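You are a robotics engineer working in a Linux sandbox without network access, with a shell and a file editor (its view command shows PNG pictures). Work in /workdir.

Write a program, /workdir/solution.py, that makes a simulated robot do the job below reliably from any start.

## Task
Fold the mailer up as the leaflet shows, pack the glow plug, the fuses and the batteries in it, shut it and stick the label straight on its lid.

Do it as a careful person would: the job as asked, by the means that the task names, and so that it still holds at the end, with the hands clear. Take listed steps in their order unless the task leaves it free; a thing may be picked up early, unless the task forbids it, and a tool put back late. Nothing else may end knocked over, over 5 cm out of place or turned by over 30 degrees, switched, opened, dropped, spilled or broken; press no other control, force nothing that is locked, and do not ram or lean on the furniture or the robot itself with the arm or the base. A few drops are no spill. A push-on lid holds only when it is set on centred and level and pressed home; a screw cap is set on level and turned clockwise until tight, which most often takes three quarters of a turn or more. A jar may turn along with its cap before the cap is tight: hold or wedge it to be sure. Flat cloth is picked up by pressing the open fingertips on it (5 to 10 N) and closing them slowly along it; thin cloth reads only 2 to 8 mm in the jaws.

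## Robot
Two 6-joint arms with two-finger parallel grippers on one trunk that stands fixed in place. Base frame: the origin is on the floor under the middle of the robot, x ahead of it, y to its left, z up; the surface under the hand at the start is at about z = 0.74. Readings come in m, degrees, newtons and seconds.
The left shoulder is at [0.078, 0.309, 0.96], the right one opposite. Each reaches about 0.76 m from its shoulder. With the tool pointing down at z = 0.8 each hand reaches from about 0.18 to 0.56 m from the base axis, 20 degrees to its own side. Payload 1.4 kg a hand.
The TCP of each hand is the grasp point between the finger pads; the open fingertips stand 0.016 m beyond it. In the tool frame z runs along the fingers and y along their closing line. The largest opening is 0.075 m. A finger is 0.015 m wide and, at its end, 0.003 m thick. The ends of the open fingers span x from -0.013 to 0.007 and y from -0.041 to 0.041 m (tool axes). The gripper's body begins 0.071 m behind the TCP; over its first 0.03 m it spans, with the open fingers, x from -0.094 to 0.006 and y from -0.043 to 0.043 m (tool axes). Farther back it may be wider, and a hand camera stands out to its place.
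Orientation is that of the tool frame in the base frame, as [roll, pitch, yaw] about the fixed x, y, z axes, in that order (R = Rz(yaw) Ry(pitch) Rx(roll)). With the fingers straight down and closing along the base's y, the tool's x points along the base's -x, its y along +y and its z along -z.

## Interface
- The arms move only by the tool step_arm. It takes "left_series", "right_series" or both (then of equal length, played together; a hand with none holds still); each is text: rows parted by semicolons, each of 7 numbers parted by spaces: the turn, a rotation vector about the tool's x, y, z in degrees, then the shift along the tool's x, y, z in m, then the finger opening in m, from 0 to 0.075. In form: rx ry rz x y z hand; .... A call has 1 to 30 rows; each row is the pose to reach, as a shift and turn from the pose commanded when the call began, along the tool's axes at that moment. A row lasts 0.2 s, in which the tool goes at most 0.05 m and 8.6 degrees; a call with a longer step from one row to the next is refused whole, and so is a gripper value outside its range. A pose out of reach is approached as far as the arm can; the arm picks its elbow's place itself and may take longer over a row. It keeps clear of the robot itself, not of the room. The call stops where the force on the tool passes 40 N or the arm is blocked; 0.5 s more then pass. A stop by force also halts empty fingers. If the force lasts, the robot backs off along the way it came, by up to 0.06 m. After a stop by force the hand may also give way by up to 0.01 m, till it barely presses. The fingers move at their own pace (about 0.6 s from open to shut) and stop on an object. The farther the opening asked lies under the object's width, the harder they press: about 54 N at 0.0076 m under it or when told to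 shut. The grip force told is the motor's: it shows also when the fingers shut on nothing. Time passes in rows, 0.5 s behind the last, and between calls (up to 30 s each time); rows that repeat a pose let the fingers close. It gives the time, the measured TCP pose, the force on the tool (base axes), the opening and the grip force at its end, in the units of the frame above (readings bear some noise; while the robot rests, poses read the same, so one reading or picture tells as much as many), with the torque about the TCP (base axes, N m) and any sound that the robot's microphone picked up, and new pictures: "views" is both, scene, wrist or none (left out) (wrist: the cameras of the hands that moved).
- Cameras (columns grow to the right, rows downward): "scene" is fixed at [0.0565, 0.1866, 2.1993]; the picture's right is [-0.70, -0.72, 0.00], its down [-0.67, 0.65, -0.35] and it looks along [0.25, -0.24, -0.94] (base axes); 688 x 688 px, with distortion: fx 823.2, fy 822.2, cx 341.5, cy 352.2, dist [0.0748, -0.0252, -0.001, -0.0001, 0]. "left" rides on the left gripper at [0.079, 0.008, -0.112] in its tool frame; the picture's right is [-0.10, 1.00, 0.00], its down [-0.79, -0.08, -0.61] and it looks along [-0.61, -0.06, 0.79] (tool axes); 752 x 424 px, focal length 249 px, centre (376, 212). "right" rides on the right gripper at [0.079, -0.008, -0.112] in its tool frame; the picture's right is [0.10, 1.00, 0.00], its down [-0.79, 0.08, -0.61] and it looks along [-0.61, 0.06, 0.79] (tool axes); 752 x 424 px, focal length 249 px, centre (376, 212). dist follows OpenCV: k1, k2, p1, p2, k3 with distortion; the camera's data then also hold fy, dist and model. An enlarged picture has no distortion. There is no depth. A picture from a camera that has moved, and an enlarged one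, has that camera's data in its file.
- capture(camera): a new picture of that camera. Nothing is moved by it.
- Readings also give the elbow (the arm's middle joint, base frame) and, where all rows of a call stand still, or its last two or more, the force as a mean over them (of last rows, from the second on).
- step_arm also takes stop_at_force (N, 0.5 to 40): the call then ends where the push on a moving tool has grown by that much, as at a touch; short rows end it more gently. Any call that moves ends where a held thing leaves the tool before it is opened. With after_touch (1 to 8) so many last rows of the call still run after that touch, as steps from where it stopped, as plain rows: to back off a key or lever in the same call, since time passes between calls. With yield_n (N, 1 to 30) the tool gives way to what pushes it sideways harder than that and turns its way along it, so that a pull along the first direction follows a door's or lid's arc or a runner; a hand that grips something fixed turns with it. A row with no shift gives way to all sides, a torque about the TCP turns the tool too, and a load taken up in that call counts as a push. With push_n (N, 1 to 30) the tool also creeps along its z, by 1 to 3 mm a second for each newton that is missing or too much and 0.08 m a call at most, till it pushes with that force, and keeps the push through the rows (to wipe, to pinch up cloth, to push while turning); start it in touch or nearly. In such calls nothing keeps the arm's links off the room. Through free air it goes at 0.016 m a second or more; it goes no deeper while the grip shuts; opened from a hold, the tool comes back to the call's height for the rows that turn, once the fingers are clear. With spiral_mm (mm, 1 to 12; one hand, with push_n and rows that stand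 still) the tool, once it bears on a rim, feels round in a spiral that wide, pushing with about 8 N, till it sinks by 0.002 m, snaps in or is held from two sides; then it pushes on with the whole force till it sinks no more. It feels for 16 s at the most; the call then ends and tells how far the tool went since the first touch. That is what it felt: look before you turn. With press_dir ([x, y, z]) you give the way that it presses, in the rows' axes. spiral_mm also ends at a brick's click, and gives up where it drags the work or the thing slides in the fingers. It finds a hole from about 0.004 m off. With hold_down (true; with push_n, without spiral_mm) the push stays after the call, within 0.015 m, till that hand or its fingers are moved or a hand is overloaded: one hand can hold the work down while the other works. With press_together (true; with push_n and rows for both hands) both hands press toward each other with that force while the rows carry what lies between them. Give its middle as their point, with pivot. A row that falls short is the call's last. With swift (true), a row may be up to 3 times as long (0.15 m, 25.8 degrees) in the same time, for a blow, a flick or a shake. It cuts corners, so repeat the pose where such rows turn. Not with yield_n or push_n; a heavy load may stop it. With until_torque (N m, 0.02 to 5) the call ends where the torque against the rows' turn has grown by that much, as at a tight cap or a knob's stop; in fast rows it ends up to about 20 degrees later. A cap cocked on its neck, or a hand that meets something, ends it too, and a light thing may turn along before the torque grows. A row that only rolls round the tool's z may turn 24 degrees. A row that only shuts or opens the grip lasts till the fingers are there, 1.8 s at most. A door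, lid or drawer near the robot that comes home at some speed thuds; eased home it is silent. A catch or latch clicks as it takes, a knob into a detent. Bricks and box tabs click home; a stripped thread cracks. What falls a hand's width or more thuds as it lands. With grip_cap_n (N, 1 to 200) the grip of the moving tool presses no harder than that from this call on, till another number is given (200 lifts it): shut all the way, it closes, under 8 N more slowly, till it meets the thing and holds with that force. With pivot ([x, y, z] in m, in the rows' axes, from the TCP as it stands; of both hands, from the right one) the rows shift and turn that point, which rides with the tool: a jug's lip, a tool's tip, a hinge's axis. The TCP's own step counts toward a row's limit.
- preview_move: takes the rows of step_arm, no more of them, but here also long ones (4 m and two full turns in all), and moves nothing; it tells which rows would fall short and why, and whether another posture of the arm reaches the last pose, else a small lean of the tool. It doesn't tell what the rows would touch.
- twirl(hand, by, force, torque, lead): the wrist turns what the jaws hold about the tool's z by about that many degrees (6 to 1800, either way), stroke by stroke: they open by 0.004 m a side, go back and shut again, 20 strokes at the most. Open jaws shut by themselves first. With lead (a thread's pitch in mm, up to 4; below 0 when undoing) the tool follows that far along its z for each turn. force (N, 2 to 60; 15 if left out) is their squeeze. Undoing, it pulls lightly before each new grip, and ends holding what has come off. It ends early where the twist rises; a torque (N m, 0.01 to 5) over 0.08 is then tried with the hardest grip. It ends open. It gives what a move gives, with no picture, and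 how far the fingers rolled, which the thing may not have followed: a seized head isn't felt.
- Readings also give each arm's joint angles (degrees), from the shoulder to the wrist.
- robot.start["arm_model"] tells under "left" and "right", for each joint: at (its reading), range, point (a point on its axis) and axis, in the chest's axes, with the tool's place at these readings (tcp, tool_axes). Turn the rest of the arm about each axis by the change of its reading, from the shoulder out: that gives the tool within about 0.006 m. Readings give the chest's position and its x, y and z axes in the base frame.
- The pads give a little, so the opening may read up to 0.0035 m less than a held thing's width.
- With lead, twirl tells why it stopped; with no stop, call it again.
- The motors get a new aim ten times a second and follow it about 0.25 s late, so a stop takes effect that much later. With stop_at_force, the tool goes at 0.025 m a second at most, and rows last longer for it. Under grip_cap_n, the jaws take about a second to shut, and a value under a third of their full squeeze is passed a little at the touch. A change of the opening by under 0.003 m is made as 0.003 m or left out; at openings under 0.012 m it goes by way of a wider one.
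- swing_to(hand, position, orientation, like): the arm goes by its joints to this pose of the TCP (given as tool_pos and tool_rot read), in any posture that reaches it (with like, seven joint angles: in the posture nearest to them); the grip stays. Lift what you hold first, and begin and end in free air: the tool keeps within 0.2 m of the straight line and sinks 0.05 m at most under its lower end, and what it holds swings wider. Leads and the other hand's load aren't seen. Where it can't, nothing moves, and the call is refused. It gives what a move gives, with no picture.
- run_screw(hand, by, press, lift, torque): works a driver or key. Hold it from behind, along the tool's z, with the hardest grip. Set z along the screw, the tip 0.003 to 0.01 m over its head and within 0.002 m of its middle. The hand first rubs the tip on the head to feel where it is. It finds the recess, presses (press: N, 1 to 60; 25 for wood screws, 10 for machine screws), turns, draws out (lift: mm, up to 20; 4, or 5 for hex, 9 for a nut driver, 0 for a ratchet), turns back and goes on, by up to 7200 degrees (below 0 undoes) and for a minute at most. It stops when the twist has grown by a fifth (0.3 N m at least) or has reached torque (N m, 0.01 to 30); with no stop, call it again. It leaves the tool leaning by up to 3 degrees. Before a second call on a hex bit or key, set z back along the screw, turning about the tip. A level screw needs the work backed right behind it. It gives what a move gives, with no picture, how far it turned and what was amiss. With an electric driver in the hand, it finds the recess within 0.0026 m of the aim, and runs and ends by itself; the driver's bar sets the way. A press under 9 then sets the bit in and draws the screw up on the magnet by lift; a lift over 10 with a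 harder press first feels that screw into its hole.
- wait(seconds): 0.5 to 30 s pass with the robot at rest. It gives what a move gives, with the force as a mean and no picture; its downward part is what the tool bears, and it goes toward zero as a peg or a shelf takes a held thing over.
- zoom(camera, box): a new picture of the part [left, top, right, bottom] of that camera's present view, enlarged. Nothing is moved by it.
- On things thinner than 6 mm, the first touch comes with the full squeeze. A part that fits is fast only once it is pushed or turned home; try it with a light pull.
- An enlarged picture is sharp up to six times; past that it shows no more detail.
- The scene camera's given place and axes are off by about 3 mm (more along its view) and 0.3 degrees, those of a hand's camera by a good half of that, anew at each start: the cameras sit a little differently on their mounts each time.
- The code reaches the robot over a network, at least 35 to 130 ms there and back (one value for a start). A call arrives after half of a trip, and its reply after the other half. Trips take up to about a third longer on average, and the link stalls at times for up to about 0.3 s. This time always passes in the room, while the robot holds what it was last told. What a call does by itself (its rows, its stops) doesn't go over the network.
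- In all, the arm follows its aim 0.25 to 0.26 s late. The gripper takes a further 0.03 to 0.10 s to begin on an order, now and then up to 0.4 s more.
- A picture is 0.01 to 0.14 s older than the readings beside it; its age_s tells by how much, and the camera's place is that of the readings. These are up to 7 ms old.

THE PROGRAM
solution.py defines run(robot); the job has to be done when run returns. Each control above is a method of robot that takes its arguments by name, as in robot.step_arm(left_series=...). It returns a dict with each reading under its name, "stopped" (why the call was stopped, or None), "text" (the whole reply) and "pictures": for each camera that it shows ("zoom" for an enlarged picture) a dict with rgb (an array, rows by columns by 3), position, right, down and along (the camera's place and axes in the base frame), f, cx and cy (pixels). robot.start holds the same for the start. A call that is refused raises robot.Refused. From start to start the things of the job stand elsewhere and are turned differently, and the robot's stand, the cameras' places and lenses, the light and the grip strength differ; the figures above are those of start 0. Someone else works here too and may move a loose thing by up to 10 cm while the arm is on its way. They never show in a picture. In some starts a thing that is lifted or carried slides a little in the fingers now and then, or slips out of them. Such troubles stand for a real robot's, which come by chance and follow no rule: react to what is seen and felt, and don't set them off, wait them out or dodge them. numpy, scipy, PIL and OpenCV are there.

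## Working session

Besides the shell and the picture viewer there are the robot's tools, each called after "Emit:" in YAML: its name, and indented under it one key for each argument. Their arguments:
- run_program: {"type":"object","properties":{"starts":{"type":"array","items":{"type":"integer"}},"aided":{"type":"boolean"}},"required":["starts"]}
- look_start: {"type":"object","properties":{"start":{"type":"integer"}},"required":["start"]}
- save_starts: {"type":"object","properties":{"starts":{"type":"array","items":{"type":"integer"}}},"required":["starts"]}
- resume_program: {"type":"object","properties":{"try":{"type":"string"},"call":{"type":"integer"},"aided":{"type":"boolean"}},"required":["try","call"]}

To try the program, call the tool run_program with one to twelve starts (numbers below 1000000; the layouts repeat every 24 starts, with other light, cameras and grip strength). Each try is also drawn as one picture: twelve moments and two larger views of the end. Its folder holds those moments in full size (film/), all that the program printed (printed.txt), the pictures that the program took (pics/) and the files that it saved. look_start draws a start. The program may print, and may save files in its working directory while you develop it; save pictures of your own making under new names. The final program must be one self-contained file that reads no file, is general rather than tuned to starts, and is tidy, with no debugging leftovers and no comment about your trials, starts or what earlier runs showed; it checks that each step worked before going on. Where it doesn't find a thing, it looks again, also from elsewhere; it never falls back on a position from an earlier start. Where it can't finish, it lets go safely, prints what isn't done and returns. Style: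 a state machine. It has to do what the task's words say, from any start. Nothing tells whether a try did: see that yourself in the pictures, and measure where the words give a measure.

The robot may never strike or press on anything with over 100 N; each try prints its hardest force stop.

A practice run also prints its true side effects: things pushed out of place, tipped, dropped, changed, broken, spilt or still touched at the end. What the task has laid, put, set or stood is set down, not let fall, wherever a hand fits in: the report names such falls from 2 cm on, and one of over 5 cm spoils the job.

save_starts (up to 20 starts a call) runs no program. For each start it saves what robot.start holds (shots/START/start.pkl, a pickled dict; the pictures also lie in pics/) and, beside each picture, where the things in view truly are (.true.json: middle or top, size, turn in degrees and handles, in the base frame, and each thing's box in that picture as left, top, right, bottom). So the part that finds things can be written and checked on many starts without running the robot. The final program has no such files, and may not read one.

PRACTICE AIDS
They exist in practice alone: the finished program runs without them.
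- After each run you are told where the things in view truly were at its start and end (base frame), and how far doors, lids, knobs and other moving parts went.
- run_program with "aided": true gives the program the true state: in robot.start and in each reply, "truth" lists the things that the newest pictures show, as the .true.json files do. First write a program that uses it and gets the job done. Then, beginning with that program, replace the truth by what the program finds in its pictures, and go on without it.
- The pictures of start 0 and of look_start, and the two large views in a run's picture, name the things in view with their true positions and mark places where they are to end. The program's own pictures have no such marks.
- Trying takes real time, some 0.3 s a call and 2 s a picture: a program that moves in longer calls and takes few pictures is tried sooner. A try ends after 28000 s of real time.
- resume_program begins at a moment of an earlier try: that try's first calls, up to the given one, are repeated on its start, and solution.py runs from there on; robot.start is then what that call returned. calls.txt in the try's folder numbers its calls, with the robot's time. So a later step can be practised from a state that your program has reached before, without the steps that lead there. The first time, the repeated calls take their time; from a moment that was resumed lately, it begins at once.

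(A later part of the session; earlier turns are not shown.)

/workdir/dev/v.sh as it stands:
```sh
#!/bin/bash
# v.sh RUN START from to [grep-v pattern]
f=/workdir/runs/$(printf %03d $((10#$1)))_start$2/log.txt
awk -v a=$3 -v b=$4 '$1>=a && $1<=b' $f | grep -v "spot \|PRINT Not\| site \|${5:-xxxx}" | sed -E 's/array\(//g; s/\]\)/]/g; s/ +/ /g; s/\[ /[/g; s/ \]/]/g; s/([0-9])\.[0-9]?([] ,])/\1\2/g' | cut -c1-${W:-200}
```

```bash
cd /workdir; W=220 dev/v.sh 78 72 611 835 "rest "; W=220 dev/v.sh 78 72 1052 1375 "rest \|see"
```

```text
611 see31 lr ok 856/62 d-0,0,0
611 -- fold_ears | LF=84(84) @421,58,-91 @435,48,-92 t0 c421
618 see32 lr ok 833/68 d-0,0,0
622 hold l [-30 -14 2] aim [-35 -2 6] F [-6 -2 19] | fr=78 ba=54 RF=88 LF=84 LB=89 @435,48,-92 t0
625 touch right outer [-1 -5 3] F [9 -4 5]
627 stroke 19/17 off 13 push 2 out 0 r [145 -7 73] aim [157 -5 79] F [0 -0 -1] w 43 | fr=78 ba=54 RF=88 RB=80 Rto=12 LF=84 LB=89 @435,48,-92 t0
634 see33 lr ok 832/66 d0,-0,0 Rto=11(12) Rin=-3(-1)
634 -- roll_sides | Rto=11(12) Rin=-3(-1) @421,58,-91 @435,47,-92 t0 c436
640 see34 lr ok 900/62 d-0,0,-0
644 hold l [-30 -14 2] aim [-35 -2 6] F [-4 -1 17] | fr=78 ba=54 RF=88 Rto=12 LF=84 LB=89 @436,47,-92 t0
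647 touch right outer [6 0 2] F [4 -2 4]
650 stroke 71/70 off 2 push 1 out 0 r [101 -1 107] aim [104 -0 107] F [3 -4 0] | fr=78 ba=54 RF=88 RB=80 Rou=70 Rto=32 Rin=8 LF=84 LB=89 @436,47,-92 t0
653 dwell r [100 -1 108] aim [104 -0 107] F [3 -4 1] | fr=78 ba=54 RF=88 RB=80 Rou=70 Rto=31 Rin=8 LF=84 LB=89 @436,47,-92 t0
659 see35 lr ok 911/80 d1,-1,-0 Rou=37() Rto=14(17) Rin=-1(2)
659 -- roll_sides | Rou=37 Rto=14(17) @422,57,-91 @436,47,-92 t0 c453
667 see36 lr ok 715/65 d0,2,0 fl=19()
672 clamped l [-80 0 49] aim [-77 -0 52] F [-0 1 15] w 21 | fr=91 ba=86 Rto=17 Rin=2 LF=82 LB=86 @438,47,-92 t0
673 see37 lr ok 490/66 d4,0,1
679 touch right outer [-2 -2 0] F [1 -3 1]
679 !card -1 row 9 r:right inner 20
684 curled r [91 -1 42] aim [87 -0 46] F [0 -2 3] w 34 | RF=90 RB=90 Rou=90 Rto=99 Rin=57 LF=79 LB=84 @438,47,-92 t0
686 rolled r [83 0 27] aim [84 -0 16] F [2 -3 8] w 30 | RF=91 RB=90 Rou=90 Rto=99 Rin=59 LF=79 LB=84 @438,47,-92 t0
689 squeezed r [89 1 27] aim [83 0 20] F [4 -5 4] w 8 | RF=90 RB=90 Rou=90 Rto=69 Rin=111 LF=78 LB=84 @439,48,-91 t0
692 regripped 8 r [93 3 28] aim [89 1 27] F [-1 0 0] w 8 | RF=90 RB=90 Rou=90 Rto=69 Rin=111 LF=77 LB=83 @439,47,-91 t0
694 slid r [93 0 24] aim [89 1 25] F [-0 -2 25] w 8 | RF=90 RB=90 Rou=90 Rto=70 Rin=110 LF=77 LB=82 @439,47,-91 t0
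699 squeezed r [89 3 23] aim [83 0 20] F [5 -4 1] w 8 | RF=90 RB=90 Rou=90 Rto=70 Rin=110 LF=77 LB=82 @439,47,-91 t0
702 regripped 6 r [93 4 25] aim [89 3 23] F [-2 2 -1] w 8 | RF=90 RB=90 Rou=90 Rto=69 Rin=111 LF=76 LB=82 @438,46,-91 t0
704 slid r [93 2 22] aim [89 3 21] F [0 -1 25] w 8 | RF=90 RB=90 Rou=90 Rto=69 Rin=111 LF=76 LB=82 @438,46,-91 t0
709 squeezed r [90 2 23] aim [83 0 20] F [7 -4 2] w 8 | RF=90 RB=90 Rou=90 Rto=69 Rin=111 LF=77 LB=82 @439,46,-91 t0
712 regripped 10 r [93 4 24] aim [90 2 23] F [-1 1 0] w 9 | RF=90 RB=90 Rou=90 Rto=70 Rin=110 LF=76 LB=82 @439,46,-91 t0
714 slid r [92 2 14] aim [90 2 21] F [-0 -1 21] w 9 | RF=90 RB=90 Rou=90 Rto=70 Rin=110 LF=76 LB=82 @438,46,-91 t0
714 !card -0 row 0 r:right front ear 2
719 squeezed r [92 -1 19] aim [83 0 20] F [5 -3 2] w 8 | RF=90 RB=90 Rou=90 Rto=71 Rin=109 LF=77 LB=82 @436,45,-93 t1
722 regripped 5 r [94 -0 19] aim [92 -1 19] F [-2 2 0] w 8 | RF=90 RB=90 Rou=90 Rto=72 Rin=108 LF=77 LB=82 @436,45,-93 t1
724 slid r [94 -2 15] aim [92 -1 17] F [-1 -0 25] w 8 | RF=90 RB=90 Rou=90 Rto=73 Rin=107 LF=76 LB=81 @436,45,-93 t0
724 !card 1 row 0 r:right front ear 2
729 squeezed r [92 -0 19] aim [83 0 20] F [5 -4 1] w 8 | RF=90 RB=90 Rou=90 Rto=73 Rin=107 LF=77 LB=81 @435,44,-93 t1
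732 regripped 8 r [95 0 18] aim [92 -0 19] F [-1 1 0] w 8 | RF=90 RB=90 Rou=90 Rto=74 Rin=106 LF=76 LB=81 @435,44,-93 t1
734 slid r [95 -2 14] aim [92 -0 17] F [-1 -1 23] w 8 | RF=90 RB=90 Rou=90 Rto=75 Rin=105 LF=76 LB=80 @434,44,-93 t0
739 up r [99 5 113] aim [95 -0 115] F [0 -0 -1] w 36 | RB=90 Rou=90 Rto=76 Rin=103 LF=76 LB=80 @434,44,-93 t0
742 see38 lr ok 395/72 d-4,-3,-0 fr=91() ba=83() Rou=87(90) Rto=54(76) Rin=54(103) LF=83(76) LB=87(80)
742 -- roll_sides | fr=91 ba=83 RB=90(90) Rou=87(90) Rto=54(76) Rin=54(103) LF=83(76) LB=87(80) @423,57,-90 @434,44,-93 t0 c496
748 see39 lr ok 572/81 d0,-0,0 Rou=90(90) Rto=52(76) Rin=51(103) LF=82(76) LB=86(80)
752 clamped l [-78 -4 53] aim [-78 -0 54] F [-1 1 15] w 27 | RF=90 RB=90 Rou=90 Rto=76 Rin=103 LF=78 LB=80 @434,44,-93 t0
753 see40 lr ok 500/88 d-0,1,0 fr=90() ba=84() fl=36() Rto=54(76) Rin=51(103) LB=83(80)
762 see41 lr ok 539/97 d0,0,-0 fr=89() ba=83() Rto=54(76) Rin=50(103)
768 clamped l [-81 -2 52] aim [-80 1 54] F [-0 2 13] w 29 | RF=90 RB=90 Rou=90 Rto=76 Rin=103 LF=78 LB=80 @434,44,-93 t0
769 see42 lr ok 507/106 d1,1,0 ba=84() Rto=56(76) Rin=51(103)
778 see43 lr ok 539/97 d-1,-0,-0 fr=89() ba=84() Rto=55(76) Rin=51(103)
784 clamped l [-82 -0 52] aim [-80 2 54] F [-0 3 13] w 30 | RF=90 RB=90 Rou=90 Rto=76 Rin=103 LF=80 LB=81 @435,44,-93 t0
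786 see44 lr ok 523/77 d1,-1,0 ba=84() Rto=58(76) Rin=52(103) Lou=-3(1) Lto=10(-0) Lin=-4()
794 see45 lr ok 545/74 d0,0,-0 fr=89() ba=84() Rto=58(76) Rin=52(103) Lou=-3(1) Lto=10(-0)
798 clamped l [-77 -1 52] aim [-79 4 54] F [-1 2 15] w 27 | RF=90 RB=90 Rou=90 Rto=76 Rin=103 LF=84 LB=83 @437,44,-93 t0
799 see46 lr ok 513/75 d1,-0,0 ba=85() Rto=58(76) Rin=51(103) Lou=-3(1) Lto=11(-0)
806 see47 lr ok 533/66 d-0,-0,-0 fr=88() ba=84() Rto=58(76) Rin=52(103) Lou=-3(1) Lto=11(-0)
811 clamped l [-77 1 52] aim [-79 5 54] F [0 0 16] w 28 | RF=90 RB=90 Rou=90 Rto=76 Rin=103 LF=88 LB=86 @440,44,-93 t0
812 see48 lr ok 524/69 d1,1,-0 fr=92() ba=84() Rto=56(76) Rin=51(103) LF=83(88) LB=85(86) Lou=-3(1) Lto=11(-0)
818 see49 lr ok 548/65 d-1,1,0 fr=90() ba=84() Rto=56(76) Rin=50(103) Lou=-3(1) Lto=10(-0)
818 TROUBLE roll_sides the front and the back wall do not come upright
818 -- roll_sides > recover | fl=34 Rto=56(76) Rin=50(103) Lto=10(-0) Lin=-5 @424,60,-90 @440,44,-93 t0 c542
833 see50 lr ok 430/35 d4,1,-0 fr=93() Rto=62(76) Rin=54(103) Lou=-4(1) Lto=11(-0) Lin=-5(0)
833 -- recover | fr=93 Rto=62(76) Rin=54(103) Lto=11(-0) @428,61,-90 @440,44,-93 t0 c553
1052 -- recover | Rto=82(76) Rin=41(103) Lto=11(-0) @435,61,-91 @447,44,-94 t0 c668
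1074 clamped l [-75 -4 54] aim [-77 -0 54] F [-1 2 15] w 27 | RF=90 RB=90 Rou=90 Rto=76 Rin=103 LF=89 LB=89 @447,43,-93 t0
1089 clamped l [-79 -0 50] aim [-78 1 54] F [-0 3 13] w 27 | RF=90 RB=90 Rou=90 Rto=76 Rin=103 LF=84 LB=88 @448,43,-93 t0
1106 clamped l [-81 2 49] aim [-78 4 54] F [-0 1 14] w 28 | RF=90 RB=90 Rou=90 Rto=76 Rin=103 LF=84 LB=87 @449,44,-93 t0
1121 clamped l [-77 2 49] aim [-78 6 54] F [-1 2 14] w 28 | RF=90 RB=90 Rou=90 Rto=76 Rin=103 LF=87 LB=89 @450,44,-94 t0
1136 clamped l [-74 2 49] aim [-76 8 54] F [-0 1 13] w 26 | RF=90 RB=90 Rou=90 Rto=76 Rin=103 LF=86 LB=90 @451,44,-94 t0
1146 touch right outer [-3 -1 1] F [3 -2 0]
1150 curled r [102 -8 28] aim [84 -0 39] F [1 -2 1] w 35 | RF=90 RB=90 Rou=90 Rto=78 Rin=103 LF=86 LB=90 @451,43,-94 t0
1150 !card 1 row 2 r:right outer 4
1151 rolled r [87 -9 12] aim [84 -0 16] F [1 -1 3] w 29 | RF=90 RB=90 Rou=90 Rto=78 Rin=102 LF=86 LB=90 @451,43,-94 t0
1155 squeezed r [88 -11 12] aim [87 -9 12] F [3 -3 0] w 8 | RF=90 RB=90 Rou=90 Rto=77 Rin=103 LF=89 LB=92 @451,44,-94 t0
1158 regripped 8 r [88 -11 12] aim [88 -11 12] F [-0 2 -0] w 8 | RF=90 RB=90 Rou=90 Rto=77 Rin=103 LF=89 LB=92 @450,44,-94 t0
1160 slid r [88 -13 11] aim [88 -11 10] F [0 -1 26] w 8 | RF=90 RB=90 Rou=90 Rto=78 Rin=103 LF=89 LB=92 @450,44,-94 t0
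1160 !card -1 row 1 r:right outer 2
1165 squeezed r [87 -10 13] aim [87 -9 12] F [4 -4 0] w 8 | RF=90 RB=90 Rou=90 Rto=77 Rin=103 LF=91 LB=94 @452,45,-93 t0
1168 regripped 6 r [87 -10 14] aim [87 -10 13] F [-2 2 0] w 9 | RF=90 RB=90 Rou=90 Rto=78 Rin=102 LF=91 LB=94 @452,45,-93 t0
1170 TEXT heard: click, click
1170 slid r [86 -12 9] aim [87 -10 11] F [0 -1 24] w 9 | RF=90 RB=90 Rou=90 Rto=81 Rin=100 LF=91 LB=90 @452,45,-93 t0
1170 !card -1 row 1 r:right inner 4
1174 up r [82 -7 81] aim [87 -12 80] F [0 -0 -1] w 31 | RF=90 RB=90 Rou=90 Rto=81 Rin=100 LF=91 LB=89 @452,45,-93 t0
1176 -- roll_sides | ba=88 Rou=90(90) Rto=88(81) Rin=92(99) Rwi=-7(0) @437,60,-91 @452,45,-93 t0 c728
1188 hold r [28 -10 9] aim [28 -6 6] F [5 -1 20] | fr=91 ba=88 RF=90 RB=90 Rou=90 Rto=81 Rin=99 @452,45,-93 t0
1191 touch left outer [4 -6 -3] F [-9 -2 2]
1191 !card -1 row 4 l:left wing 9
1193 stroke 11/17 off 14 push 2 out 0 l [-154 -16 57] aim [-147 -6 75] F [-6 1 -5] w 43 | fr=91 ba=90 RF=90 RB=90 Rou=90 Rto=81 Rin=99 LF=84 @460,43,-98 t1
1193 !card -1 row 0 l:left wing 6
1200 -- roll_sides | Rto=88(81) Rin=92(99) Rwi=-1(0) Lto=21 Lin=-13(0) @443,58,-96 @461,43,-98 t0 c744
1209 hold r [29 -11 9] aim [28 -6 6] F [7 -2 18] | fr=91 ba=90 RF=90 RB=90 Rou=90 Rto=81 Rin=99 @461,43,-98 t0
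1211 touch left outer [1 -3 -2] F [-10 4 1]
1211 !card -0 row 9 l:left wing 10
1214 stroke 10/17 off 10 push 2 out 0 l [-157 -8 57] aim [-147 -3 78] F [-6 0 -4] w 43 | fr=91 RF=90 RB=90 Rou=90 Rto=81 Rin=99 LF=84 Lto=3 Lin=9 @466,41,-101 t1
1214 !card -0 row 0 l:left wing 1
1215 stroke 11/17 off 12 push 4 out 0 l [-151 -11 62] aim [-147 -3 78] F [-6 2 -3] w 43 | fr=91 ba=90 RF=90 RB=90 Rou=90 Rto=81 Rin=99 LF=84 Lto=3 Lin=9 @469,40,-103 t1
1222 -- roll_sides | li=-6(-0) fl=30 Rto=88(81) Rin=92(99) Lto=25 Lin=-11(9) Lwi=32 @453,60,-103 @473,41,-106 t0 c760
1222 move [453 59] -102 -> [420 60] -90.0
1243 pinched r [16 -55 33] aim [18 -55 32] F [3 -2 0] w 2 | fr=91 ba=88 RB=90 Rou=90 Rto=81 Rin=99 LF=84 LB=89 @476,40,-106 t2
1245 hauling lag [4] r [35 -80 34] aim [39 -81 32] F [-4 3 0] w 2 | fr=91 ba=88 RB=90 Rou=90 Rto=81 Rin=99 LF=84 LB=89 @446,40,-94 t2
1250 -- move_mailer | fl=21(18) Rto=88(81) Rin=92(99) @425,62,-91 @445,40,-94 t0 c776
1262 hold r [29 -10 7] aim [28 -6 6] F [4 -2 17] | fr=91 ba=88 RF=90 RB=90 Rou=90 Rto=81 Rin=99 LF=84 Lin=9 @445,40,-94 t0
1265 touch left outer [3 -0 1] F [-3 4 2]
1265 !card 1 row 8 l:left wing 9
1267 stroke 62/70 off 6 push 1 out 0 l [-110 -0 99] aim [-96 -0 106] F [-4 0 0] | fr=90 ba=86 RF=90 RB=90 Rou=90 Rto=81 Rin=99 Lto=23 Lin=30 Lwi=63 @445,40,-94 t0
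1267 !card 1 row 0 l:left wing 1
1268 stroke 67/70 off 5 push 3 out 1 l [-101 -0 100] aim [-96 -0 106] F [-4 0 -0] | fr=90 ba=86 RF=90 RB=90 Rou=90 Rto=81 Rin=99 Lto=22 Lin=29 Lwi=78 @445,40,-94 t0
1268 !card 1 row 0 l:left wing 1
1269 stroke 72/70 off 3 push 4 out 2 l [-93 -0 102] aim [-96 -0 106] F [-4 1 -0] | fr=90 ba=86 RF=90 RB=90 Rou=90 Rto=81 Rin=99 Lto=20 Lin=26 Lwi=90 @445,40,-94 t0
1273 dwell l [-92 -0 103] aim [-96 -0 106] F [-3 1 -1] | fr=90 ba=86 RF=90 RB=90 Rou=90 Rto=81 Rin=99 Lto=19 Lin=25 Lwi=91 @445,40,-94 t0
1279 -- roll_sides | fl=17 Rto=88(81) Rin=92(99) Lou=37 Lin=-9(13) Lwi=49 @430,58,-91 @445,40,-94 t0 c795
1298 pinched r [39 -57 33] aim [40 -56 32] F [2 -4 1] w 2 | fr=90 ba=88 RB=90 Rou=90 Rto=81 Rin=99 LF=85 LB=89 @448,41,-95 t0
1308 touch left outer [7 -4 0] F [-0 1 -0]
1308 !card -1 row 4 l:left inner 19
1313 curled l [-112 -3 46] aim [-87 -0 46] F [-3 0 7] w 33 | fr=90 RB=90 Rou=90 Rto=81 Rin=99 LF=90 LB=90 Lou=90 Lto=16 Lin=16 @450,37,-96 t0
1313 !card -1 row 0 l:left wing 4
1314 rolled l [-115 1 41] aim [-84 -0 16] F [-8 -5 22] w 27 | fr=90 RB=90 Rou=90 Rto=81 Rin=99 LF=92 LB=93 Lou=91 Lto=28 Lin=12 @450,37,-96 t0
1318 squeezed l [-121 2 22] aim [-115 1 20] F [-3 -2 2] | fr=90 RB=90 Rou=90 Rto=81 Rin=99 LF=89 LB=89 Lou=88 Lto=11 Lin=10 @450,37,-96 t0
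1321 regripped 8 l [-127 2 24] aim [-121 2 22] F [-0 0 -1] | fr=90 RB=90 Rou=90 Rto=81 Rin=99 LF=89 LB=89 Lou=86 Lto=11 Lin=10 @450,37,-96 t0
1323 slid l [-131 -17 1] aim [-121 2 20] F [-1 2 17] | fr=90 RB=90 Rou=90 Rto=81 Rin=99 LF=89 LB=89 Lou=86 Lto=9 Lin=9 @450,37,-96 t0
1323 !card -1 row 1 l:left inner 2
1328 squeezed l [-125 -10 12] aim [-115 1 20] F [-3 -2 1] | fr=90 RB=90 Rou=90 Rto=81 Rin=99 LF=90 LB=90 Lou=90 Lto=6 Lin=4 @450,36,-96 t0
1331 regripped 6 l [-131 -11 11] aim [-125 -10 12] F [-1 1 2] | fr=90 RB=90 Rou=90 Rto=81 Rin=99 LF=89 LB=89 Lou=87 Lto=8 Lin=7 @450,36,-96 t0
1333 slid l [-132 -22 0] aim [-125 -10 10] F [-0 0 22] | fr=90 RB=90 Rou=90 Rto=81 Rin=99 LF=89 LB=89 Lou=86 Lto=9 Lin=9 @450,36,-96 t0
1333 !card -1 row 1 l:left inner 2
1338 squeezed l [-125 -11 12] aim [-115 1 20] F [-4 -2 1] | fr=90 RB=90 Rou=90 Rto=81 Rin=99 LF=90 LB=90 Lou=90 Lto=6 Lin=4 @451,36,-97 t0
1341 regripped 10 l [-131 -15 10] aim [-125 -11 12] F [-1 -0 1] | fr=90 RB=90 Rou=90 Rto=81 Rin=99 LF=89 LB=89 Lou=86 Lto=9 Lin=8 @451,36,-97 t0
1343 slid l [-132 -23 0] aim [-125 -11 10] F [0 0 20] | fr=90 RB=90 Rou=90 Rto=81 Rin=99 LF=89 LB=89 Lou=85 Lto=10 Lin=9 @451,36,-97 t0
1343 !card -1 row 1 l:left inner 2
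1348 squeezed l [-125 -11 13] aim [-115 1 20] F [-4 -3 -0] | fr=90 RB=90 Rou=90 Rto=81 Rin=99 LF=90 LB=90 Lou=90 Lto=6 Lin=4 @451,35,-97 t0
1351 regripped 5 l [-130 -12 11] aim [-125 -11 13] F [-0 1 2] | fr=90 RB=90 Rou=90 Rto=81 Rin=99 LF=89 LB=89 Lou=86 Lto=9 Lin=8 @451,35,-97 t0
1353 slid l [-132 -23 0] aim [-125 -11 11] F [-0 -0 21] | fr=90 RB=90 Rou=90 Rto=81 Rin=99 LF=89 LB=89 Lou=85 Lto=9 Lin=9 @451,35,-97 t0
1353 !card -1 row 1 l:left inner 2
1358 squeezed l [-125 -11 12] aim [-115 1 20] F [-4 -3 1] | fr=90 RB=90 Rou=90 Rto=81 Rin=99 LF=90 LB=90 Lou=90 Lto=7 Lin=5 @452,35,-97 t0
1361 regripped 8 l [-130 -13 11] aim [-125 -11 12] F [-1 0 2] | fr=90 RB=90 Rou=90 Rto=81 Rin=99 LF=89 LB=89 Lou=86 Lto=9 Lin=8 @451,35,-97 t0
1363 slid l [-132 -22 0] aim [-125 -11 10] F [-0 -0 20] | fr=90 RB=90 Rou=90 Rto=81 Rin=99 LF=89 LB=89 Lou=85 Lto=10 Lin=9 @451,35,-97 t0
1363 !card -1 row 1 l:left inner 2
1364 !card -1 row 2 l:left inner 4
1366 !card -1 row 0 l:left inner 5
1368 up l [-144 -15 115] aim [-138 -23 115] F [-1 -0 -0] w 27 | fr=90 RB=90 Rou=90 Rto=81 Rin=99 LF=87 Lou=61 Lto=11 Lin=12 Lwi=85 @451,35,-97 t0
1373 -- roll_sides | Rto=88(81) Rin=92(99) LF=90(87) Lou=55(59) Lto=34(12) Lin=37(13) Lwi=47(85) @436,51,-94 @451,34,-97 t0 c847
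```

```bash
cd /workdir; cat src/30_vision.py; cat dev/t35.py dev/t34.py | head -70
```

```text
# ---------------------------------------------------------------- pictures

class Picture:
    """One picture with its camera's data, and the colour measures that tell card from the rest."""

    def __init__(self, data, camera):
        self.camera = camera
        self.rgb = np.asarray(data['rgb'])
        self.size = np.array(self.rgb.shape[1::-1])
        self.focal = np.array([data['f'], data.get('fy', data['f'])])
        self.centre = np.array([data['cx'], data['cy']]) - 0.5
        self.distortion = data.get('dist')
        self.pose = pose(np.array(data['position']) * 1000 - UP * TABLE_Z,
                         rigid([data['right'], data['down'], data['along']]))
        self.log = np.log(cv2.GaussianBlur(self.rgb.astype(np.float32), (0, 0), 0.8) + 10)
        self.light = self.log.mean(2)
        self.warmth = self.log[..., 0] - self.log[..., 2]
        counts, edges = np.histogram(self.warmth[self.light > 4.2], np.arange(-0.4, 0.4, 0.02))
        self.card_warmth = edges[counts.argmax()] + 0.25
        self.dark = 3.8 if camera == 'scene' else np.median(self.light[300:380, 320:430]) + 0.35

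    def pixels(self, X, C):
        """Where points appear to a camera whose pose, in the points' frame, is C."""
        Y = (X - C[:3, 3]) @ C[:3, :3]
        x = Y[..., :2] / np.maximum(Y[..., 2:], 1)
        if self.distortion is not None:
            k1, k2, p1, p2, k3 = self.distortion
            r, a, b = np.minimum((x * x).sum(-1, keepdims=True), 1), x[..., :1], x[..., 1:]
            x = x * (1 + k1 * r + k2 * r ** 2 + k3 * r ** 3) + np.concatenate(
                [2 * p1 * a * b + p2 * (r + 2 * a * a), p1 * (r + 2 * b * b) + 2 * p2 * a * b], -1)
        return x * self.focal + self.centre

    def is_card(self):
        green = (self.log[..., 0] - self.log[..., 1]) / np.maximum(self.warmth, 0.01)
        return (self.warmth > self.card_warmth) & (self.warmth < self.card_warmth + 0.75) & (green < 0.6) & (self.light > 3.8)

    def shows(self, U, border=3):
        return ((U > border) & (U < self.size - 1 - border)).all(-1)

    @staticmethod
    def sample(layer, U):
        return map_coordinates(layer, [U[..., 1], U[..., 0]], order=1, mode='nearest')


def edge_places(angles, chosen, faces):
    """Edge samples in the mailer's frame, on the given faces of the card, and their panels' axes."""
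    frames = panel_frames(angles)
    F = np.array([frames[name] for name in PANELS])[EDGE_PANEL[chosen]]
    local = EDGE_POINT[chosen] + np.outer(faces, UP * HALF)
    return np.einsum('nij,nj->ni', F[:, :3, :3], local) + F[:, :3, 3], F[:, :3, :3]


def edges_in_view(picture, C, angles):
    """The edge samples a camera sees: number, face, pixel, outward normal, and whether no card lies behind."""
    eye, frames = C[:3, 3], panel_frames(angles)
    X, R = edge_places(angles, slice(None), np.zeros(len(EDGE_PANEL)))
    distance = np.linalg.norm(eye - X, axis=1)
    facing = ((eye - X) * R[:, :, 2]).sum(1) / distance
    faces = np.sign(facing)
    X = X + faces[:, None] * HALF * R[:, :, 2]
    U = picture.pixels(X, C)
    along = picture.pixels(X + np.einsum('nij,nj->ni', R, EDGE_TANGENT), C) - U
    out = picture.pixels(X + np.einsum('nij,nj->ni', R, EDGE_OUT), C) - U
    length = np.linalg.norm(along, axis=1) + 1e-9
    N = np.c_[along[:, 1], -along[:, 0]] / length[:, None]
    N *= np.sign((N * out).sum(1))[:, None]
    folded = np.array([abs(angles.get(name, 0)) > 35 for name in PANELS])[EDGE_PANEL]
    seen = np.flatnonzero(((X - eye) @ C[:3, 2] > 25) & picture.shows(U) & (abs(facing) > 0.08)
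                          & (length * distance > 0.25 * picture.focal[0]) & (folded | ~EDGE_IS_CREASE))
    seen = seen[(1 - card_met(frames, eye, X[seen], EDGE_PANEL[seen])[0]) * distance[seen] < 1.5]
    beyond = X[seen] + (N[seen] @ C[:3, :2].T) * (3.5 + distance[seen, None] / picture.focal[0])
    return seen, faces[seen], U[seen], N[seen], card_met(frames, eye, beyond)[1] < 0


def edge_candidates(picture, U, N, rim, reach):
    """Along each normal: where edges lie, how strong they are, and whether a hand hides the place."""
    s = np.arange(-reach - 1.5, reach + 1.6, 0.5)
    line = U[:, None] + s[None, :, None] * N[:, None]
    warmth, light = picture.sample(picture.warmth, line), picture.sample(picture.light, line)
    card = (warmth > picture.card_warmth) & (light > 3.4)
    rim_step = (warmth[:, :-4] - warmth[:, 4:]) * card[:, :-4]
    inner_step = 2 * abs(light[:, :-4] - light[:, 4:]) * card[:, :-4]
    step = np.where(rim[:, None], rim_step, inner_step)
    before, middle, after = step[:, :-2], step[:, 1:-1], step[:, 2:]
    peak = (middle >= before) & (middle > after) & (middle > 0.12)
    place = s[3:-3] + 0.25 * (before - after) / np.minimum(before - 2 * middle + after, -1e-6)
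    hidden = ((light < picture.dark) & ~card)[:, abs(s) < 4].any(1)
    return np.where(peak, place, 0), peak * np.minimum(middle / 0.25, 1), hidden


class View:
    """A picture and the pose that its camera is thought to have in the mailer's frame."""

    def __init__(self, picture, C):
        self.picture, self.C = picture, C
        self.pivot = np.zeros(3) if picture.camera == 'scene' else C[:3, 3] + 150 * C[:3, 2]

    def nudged(self, x):
        R = turn(x[3:6])
        return pose(self.pivot + R @ (self.C[:3, 3] - self.pivot) + x[:3], R @ self.C[:3, :3])

    def nudge_to(self, C):
        D = C @ inv(self.C)
        return np.r_[apply(D, self.pivot) - self.pivot, turn_of(D[:3, :3])]


class EdgeFit:
    """Fits the cameras' poses in the mailer's frame, and the loose creases' angles, to the edges in pictures."""

    def __init__(self, views, spread, angles, loose, nudges, reaches):
        self.views, self.first_angles, self.loose, self.n = views, angles, dict(loose), len(spread)
        self.x = np.r_[nudges, np.zeros(len(loose))]
        self.prior = np.diag(np.r_[np.zeros(self.n), [1 / loose[name] ** 2 for name in self.loose]])
        self.prior[:self.n, :self.n] = np.linalg.inv(spread)
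        for reach in reaches:
            self.improve(reach)
        self.angles = self.angles_at(self.x[self.n:])
        self.merit = self.matched - self.missed - self.x @ self.prior @ self.x

    def angles_at(self, changes):
        return {**self.first_angles, **{name: self.first_angles[name] + c for name, c in zip(self.loose, changes)}}

    def evidence(self, number, reach):
        """For the edges in one view: their Jacobian, which are rims, and what the picture has near them."""
        view, columns = self.views[number], np.r_[6 * number:6 * number + 6, self.n:len(self.x)]
        x = self.x[columns]
        edges = edges_in_view(view.picture, view.nudged(x), self.angles_at(x[6:]))
        seen, faces, U, N, rim = [part[edges[-1] | (reach <= 12)] for part in edges]

        def offsets(x):
            X = edge_places(self.angles_at(x[6:]), seen, faces)[0]
            return ((view.picture.pixels(X, view.nudged(x)) - U) * N).sum(1)

        J = np.zeros((len(seen), len(self.x)))
        J[:, columns] = slope(offsets, x)
        return (J, rim, *edge_candidates(view.picture, U, N, rim, reach), EDGE_PANEL[seen], U, np.full(len(U), number))

    def improve(self, reach):
        parts = zip(*[self.evidence(number, reach) for number in range(len(self.views))])
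        J, rim, place, strength, hidden, panel, U, number = map(np.concatenate, parts)
        change, each = np.zeros(len(self.x)), np.arange(len(J))
        for scale in reach * np.array([0.7, 0.5, 0.4, 0.3, 0.3]):
            score = strength / (1 + ((place - (J @ change)[:, None]) / scale) ** 2) ** 2
            best = score.argmax(1)
            weight = score[each, best] * np.where(rim, 1, 0.5) / (4 * scale ** 2 + 1)
            H = J.T @ (J * weight[:, None]) + self.prior
            change = np.linalg.solve(H, J.T @ (weight * place[each, best]) - self.prior @ self.x)
        self.x = self.x + change
        self.covariance = np.linalg.inv(H)
        good = (strength[each, best] > 0) & (abs(place[each, best] - J @ change) < 1.5)
        bad = ~good & ~hidden & rim
        self.matched, self.missed = int(good.sum()), int(bad.sum())
        self.astray = [name for n, name in enumerate(PANELS) if bad[panel == n].sum() > 10 + (good & rim)[panel == n].sum()]
        self.marks = U, good, rim, hidden, number


# ---------------------------------------------------------------- what is known

UNSURE = 10     # a crease's doubt from which on any angle is tried for it


def shapes(name):
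    """The angles that are worth trying for a crease, and for a side's three creases together."""
    side, _, part = name.partition(' ')
    if part == 'outer':
        return [{side + ' outer': outer, side + ' top': top, side + ' inner': inner} for outer, top, inner in
                ((0, 14, 0), (18, 16, 4), (35, 20, 8), (52, 22, 10), (52, 38, 40), (55, 48, 62), (72, 45, 50), (90, 50, 50), (90, 84, 96))]
    return [] if part in ('top', 'inner') else [{name: angle} for angle in range(0, 111, 10)]


class Tracker:
    """A Kalman filter on the arms' joint offsets, the cameras' mounts and the mailer's place; and its creases."""

    OFFSETS = {'left': slice(0, 6), 'right': slice(9, 15)}
    MOUNTS = {'left': slice(6, 9), 'right': slice(15, 18)}
    SCENE, PLACE = slice(18, 24), slice(24, 27)
    MEANS = {'left': slice(27, 33), 'right': slice(33, 39)}     # about these the offsets vary with the posture
    VARIATION = 0.9
    UNMODELLED = np.array([1.0, 1.0, 1.0, 0.25, 0.25, 0.25])
    SURPRISE = np.diag(([1.0] * 6 + [0] * 3) * 2 + [0] * 6 + [6, 6, 2] + [0] * 12) ** 2

    def __init__(self, rig):
        self.rig = rig
        self.x = np.zeros(39)
        self.P = np.diag(([0] * 6 + [1.2] * 3) * 2 + [3, 3, 5, 0.3, 0.3, 0.3, 100, 100, 30] + [1.2, 1.2, 1.5, 2, 2, 2] * 2) ** 2
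        for name in HANDS:
            self.drift(name, 0)
        self.angles = {name: 0.0 for name in PANELS[1:]}
        self.doubt = {name: 0.0 for name in PANELS[1:]}
        self.fixed = set()      # the creases that are locked
        self.postures = {name: arm.angles for name, arm in rig.arms.items()}

    @property
    def M(self):
        return flat_pose(*self.x[self.PLACE])

    def place(self, x, y, yaw, shift=10, twist=3):
        """The mailer is now about here."""
        self.x[self.PLACE] = x, y, yaw
        self.P[self.PLACE, :] = self.P[:, self.PLACE] = 0
        self.disturb(shift, twist)

    def follow(self, spot, place, twist):
        """A spot of the mailer has been taken to this place, and the mailer turned by this much."""
        yaw = self.x[self.PLACE][2] + twist
        self.place(*(place - turn(UP * yaw) @ spot)[:2], yaw)

    def disturb(self, shift, twist):
        self.P[self.PLACE, self.PLACE] += np.diag([shift, shift, twist]) ** 2

    def drift(self, name, kept):
        """An arm has moved: its offsets keep only this share of their difference from their means."""
        joints, F = self.OFFSETS[name], np.eye(len(self.x))
        F[joints, joints], F[joints, self.MEANS[name]] = np.eye(6) * kept, np.eye(6) * (1 - kept)
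        self.x, self.P = F @ self.x, F @ self.P @ F.T
        self.P[joints, joints] += np.eye(6) * (1 - kept ** 2) * self.VARIATION ** 2

    def camera(self, picture, x=None):
        """The true pose of the camera that has just taken this picture."""
        x = self.x if x is None else x
        if picture.camera == 'scene':
            error = x[self.SCENE]
            return picture.pose @ pose(error[:3], turn(error[3:]))
        arm = self.rig.arms[picture.camera]
        mount = inv(arm.forward(arm.angles)) @ picture.pose
        return arm.true_pose(x[self.OFFSETS[arm.name]]) @ mount @ pose(x[self.MOUNTS[arm.name]])

    def search(self, picture, middle, span, twist):
        """The place (x, y, yaw) within these bounds at which the mailer's shape covers the most card."""
        C = self.camera(picture)
        frames = panel_frames(self.angles)
        X, R = edge_places(self.angles, slice(None, None, 5), np.zeros(len(EDGE_PANEL[::5])))
        out = np.einsum('nij,nj->ni', R, EDGE_OUT[::5])
        bare = card_met(frames, apply(inv(self.M), C[:3, 3]), X + 12 * out)[1] < 0
        points = np.vstack([X - 12 * out, (X + 12 * out)[bare]])
        weights = np.r_[np.ones(len(X)), -np.ones(bare.sum())]
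        card = np.where(picture.is_card(), 1, -0.4).astype(np.float32)

        def best(middle, span, twist, step):
            blur = 0.4 * step * picture.focal[0] / np.linalg.norm(C[:3, 3] - [*middle[:2], 0])
            layer = cv2.copyMakeBorder(cv2.GaussianBlur(card, (0, 0), blur), 1, 1, 1, 1, cv2.BORDER_CONSTANT, 0)
            steps = np.arange(-span, span + 1, step)
            places = np.array([(middle[0] + x, middle[1] + y, 0) for x in steps for y in steps])
            found = []
            for yaw in middle[2] + np.arange(-twist, twist + 1, step / 2):
                U = picture.pixels(places[:, None] + points @ turn(UP * yaw).T, C)
                U = np.clip(U + 1.5, 0, picture.size + 1).astype(int)
                scores = layer[U[..., 1], U[..., 0]] @ weights
                found.append((scores.max(), *places[scores.argmax(), :2], yaw))
            return sorted(found, reverse=True)

        return max(best(rough[1:], 18, 9, 6)[0] for rough in best(middle, span, twist, 20)[:5])[1:]

    def expect(self, angles, doubt):
        """These creases have been bent, to about these angles."""
        for name in set(angles) - self.fixed:
            self.angles[name], self.doubt[name] = angles[name], max(doubt, self.doubt[name])

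    def know(self, angles, doubt):
        """These creases are held at these angles; without any doubt, for good."""
        self.angles.update(angles)
        self.doubt.update(dict.fromkeys(angles, doubt))
        self.fixed.update(angles if doubt == 0 else ())

    def fit(self, pictures):
        """The best fit of the mailer to pictures, near where it is thought to be, and the filter's state after it."""
        def relative(picture, x):
            return inv(flat_pose(*x[self.PLACE])) @ self.camera(picture, x)

        views = [View(picture, relative(picture, self.x)) for picture in pictures]
        J = slope(lambda x: np.concatenate([view.nudge_to(relative(view.picture, x)) for view in views]), self.x)
        loose = {name: max(doubt, 3) for name, doubt in self.doubt.items()
                 if name not in self.fixed and (doubt > 1.5 or abs(self.angles[name]) > 8)}
        guesses = []
        for P, reaches, odds in ((self.P, [12], 15), (self.P + self.SURPRISE, [30, 20, 12], 0), (self.P + self.SURPRISE, [12], 0)):
            spread = J @ P @ J.T + np.diag(np.tile(self.UNMODELLED, len(views)) ** 2)
            fit = EdgeFit(views, spread, self.angles, loose, np.zeros(len(J)), reaches + [8, 5, 3, 3])
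            guesses.append((fit.merit + odds, fit, P, spread))
        _, fit, P, spread = max(guesses, key=lambda guess: guess[0])
        for name in PANELS[1:]:
            if loose.get(name, 0) >= UNSURE or name in set(fit.astray) - self.fixed and fit.matched > fit.missed:
                for shape in shapes(name):
                    if max(abs(angle - fit.angles[crease]) for crease, angle in shape.items()) > 5:
                        loose.update({crease: max(6, loose.get(crease, 0)) for crease in shape})
                        other = EdgeFit(views, spread, {**fit.angles, **shape}, loose, fit.x[:fit.n], [8, 8, 5, 3, 3])
                        fit = other if other.merit > fit.merit + 8 and other.matched > fit.matched + 4 else fit
        gain = P @ J.T @ np.linalg.inv(spread)
        return fit, self.x + gain @ fit.x[:fit.n], P - gain @ (spread - fit.covariance[:fit.n, :fit.n]) @ gain.T

    def observe(self, *pictures):
        """Fits the mailer to pictures just taken, seeks it if it is not where it was, and tells whether it was found."""
        for name in [picture.camera for picture in pictures if picture.camera in HANDS]:
            now = self.rig.arms[name].angles
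            moved, self.postures[name] = abs(now - self.postures[name]), now
            self.drift(name, 1 / np.hypot(1, 0.11 + 0.014 * moved + 0.009 * moved.max()))
        known = self.x.copy(), self.P.copy()
        fit, x, P = self.fit(pictures)
        for camera in ('scene',) + HANDS:
            if fit.missed > 0.25 * fit.matched:
                self.place(*self.search(self.rig.picture(camera), known[0][self.PLACE], 120, 90), 8, 3)
                other = self.fit(pictures)
                fit, x, P = other if other[0].merit > fit.merit + 30 else (fit, x, P)
        self.last_fit = fit
        if fit.matched < 50 or fit.missed > 0.45 * fit.matched:
            self.x, self.P = known
            return False
        self.x, self.P = x, P
        self.angles.update(fit.angles)
        for (name, doubt), variance in zip(fit.loose.items(), fit.covariance.diagonal()[fit.n:]):
            self.doubt[name] = min(doubt, 3 * variance ** 0.5 + 0.2 * doubt)
        for name, arm in self.rig.arms.items():
            change = self.x[self.OFFSETS[name]] - arm.offset
            arm.offset, arm.aim = arm.offset + change, arm.aim + change
        return True
exec(open('/workdir/dev/t34.py').read().split("if __name__")[0].replace('"if __name__"','XX').replace("exec(open('/workdir/dev/ob.py').read().split(",'#') ) if 0 else None
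import sys
src=open('/workdir/dev/t34.py').read();exec(src[:src.rindex("if __name__")])
_i=EdgeFit.__init__;FITS=[]
def init(s,views,spread,angles,loose,nudges,reaches):
    _i(s,views,spread,angles,loose,nudges,reaches);FITS.append(s);print('  fit',reaches[0],s.matched,s.missed,'prior %.0f merit %.0f'%(s.x@s.prior@s.x,s.merit),s.x[:s.n],fmt(s.angles))
EdgeFit.__init__=init
for n in map(int,sys.argv[2:]):
    k,ps,live=load(n);P=pics(ps);A=truth(k,live);print(fmt(k.angles),'|',fmt(A),{short(n):round(d,1) for n,d in k.doubt.items() if d})
    G['_observe'](k,*P)
    cv2.imwrite('/workdir/dev/a.png',np.vstack([drawfit(P,f) for f in FITS[:2]]))
import sys;sys.argv=['',sys.argv[1]]+sys.argv[2:]
exec(open('/workdir/dev/ob.py').read().split("if __name__")[0])
def pics(ps):
    o=[]
    for d,b in ps:
        p=Picture(dict(rgb=cv2.imdecode(b,1),f=1,cx=0,cy=0,position=[0,0,0],right=[1,0,0],down=[0,1,0],along=[0,0,1]),d['camera']);p.__dict__.update(d);o.append(p)
    return o
def truth(k,live):
    DEV.live=live;return {**k.angles,**true_angles()}
def free(k,p,A,x=None):
    x=k.x if x is None else x
    arm=k.rig.arms[p.camera];M=flat_pose(*x[k.PLACE]);C=inv(M)@k.camera(p,x);mount=inv(arm.forward(arm.angles))@p.pose@pose(x[k.MOUNTS[arm.name]])
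    g=EdgeFit([View(p,C)],np.diag([8,8,8,3,3,3])**2,A,{},np.zeros(6),[30,20,12,8,5,3,3])
    T=g.views[0].nudged(g.x)@inv(mount);T0=C@inv(mount)
    return T[:3,3]-T0[:3,3],g.x[3:6],g.matched,g.missed
if __name__=='__main__':
  for n in map(int,sys.argv[2:]):
    k,ps,live=load(n);P=pics(ps);A=truth(k,live)
    G['_observe'](k,*P)
    print(n,'off',k.x[0:6],k.x[9:15],'mount',k.x[6:9],k.x[15:18],'place',k.x[24:27],true_place())
    for p in P: print('    ',p.camera,*free(k,p,A))
```

```bash
cd /workdir; W=200 dev/v.sh 78 72 1170 1480 | grep "see"
```

```text
1176 see85 lr ok 435/83 d1,1,-0 ba=88() Rto=88(81) Rin=92(99) Rwi=-7(0) Lou=-3(1)
1184 see86 lr ok 686/48 d-2,-2,-0 Rto=88(81) Rin=92(99) Rwi=-3() Lto=12(-0) Lin=-8(0)
1200 see87 lr ok 687/52 d8,-0,-4 Rto=88(81) Rin=92(99) Lou=-4() Lto=21() Lin=-13(0)
1204 see88 lr ok 697/48 d1,-1,-0 Rto=88(81) Rin=92(99) Lin=-14(0)
1222 see89 lr ok 662/77 d9,3,-7 li=-6(-0) fl=30() Rto=88(81) Rin=92(99) Rwi=-3(0) Lto=25() Lin=-11(9) Lwi=32()
1236 see90 lr ok 333/39 d-1,4,0 li=-5(-0) fl=27(18) Rto=88(81) Rin=92(99) Rwi=-3(0)
1250 see91 lr ok 401/51 d3,-1,-1 li=-4(-0) fl=21(18) Rto=88(81) Rin=92(99) Rwi=-3(0)
1257 see92 lr ok 728/83 d4,-4,-0 Rto=88(81) Rin=92(99) Rwi=0(0) Lin=-10(9)
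1279 see93 lr ok 714/84 d1,-0,0 Rto=88(81) Rin=92(99) LB=89() Lin=-9(13) Lwi=49()
1291 see94 lr ok 447/40 d-1,0,-0 Rto=88(81) Rin=92(99) Rwi=-3(0)
1304 see95 lr ok 464/34 d5,-1,-1 fr=90(90) Rto=88(81) Rin=92(99) Rwi=-0() Lto=28(9) Lin=-5(13)
1373 see96 lr ok 594/51 d2,-6,-2 ba=86() Rto=88(81) Rin=92(99) Lou=55(59) Lto=34(12) Lin=37(13) Lwi=47(85)
1381 see97 lr ok 419/55 d-0,-0,0 Rto=88(81) Rin=92(99) LF=90(86)
1397 see98 lr ok 426/58 d2,-2,-0 Rto=88(81) Rin=92(99) Lou=49(50) Lto=31(11) Lin=36(12) Lwi=84()
1467 see99 lr ok 529/59 d3,-3,-1 Rto=88(81) Rin=92(99) Lou=54(60) Lto=47(12) Lin=64(12) Lwi=87(89)
1474 see100 lr ok 414/38 d-0,0,0 Rto=88(81) Rin=92(99)
```

```bash
cd /workdir; python3 -c "
import cv2,numpy as np
I=[cv2.imread('runs/078_start72/fit/%03d.jpg'%n) for n in (87,96,99)]
cv2.imwrite('dev/a.png',np.vstack(I))"
```

```text
(no output)
```

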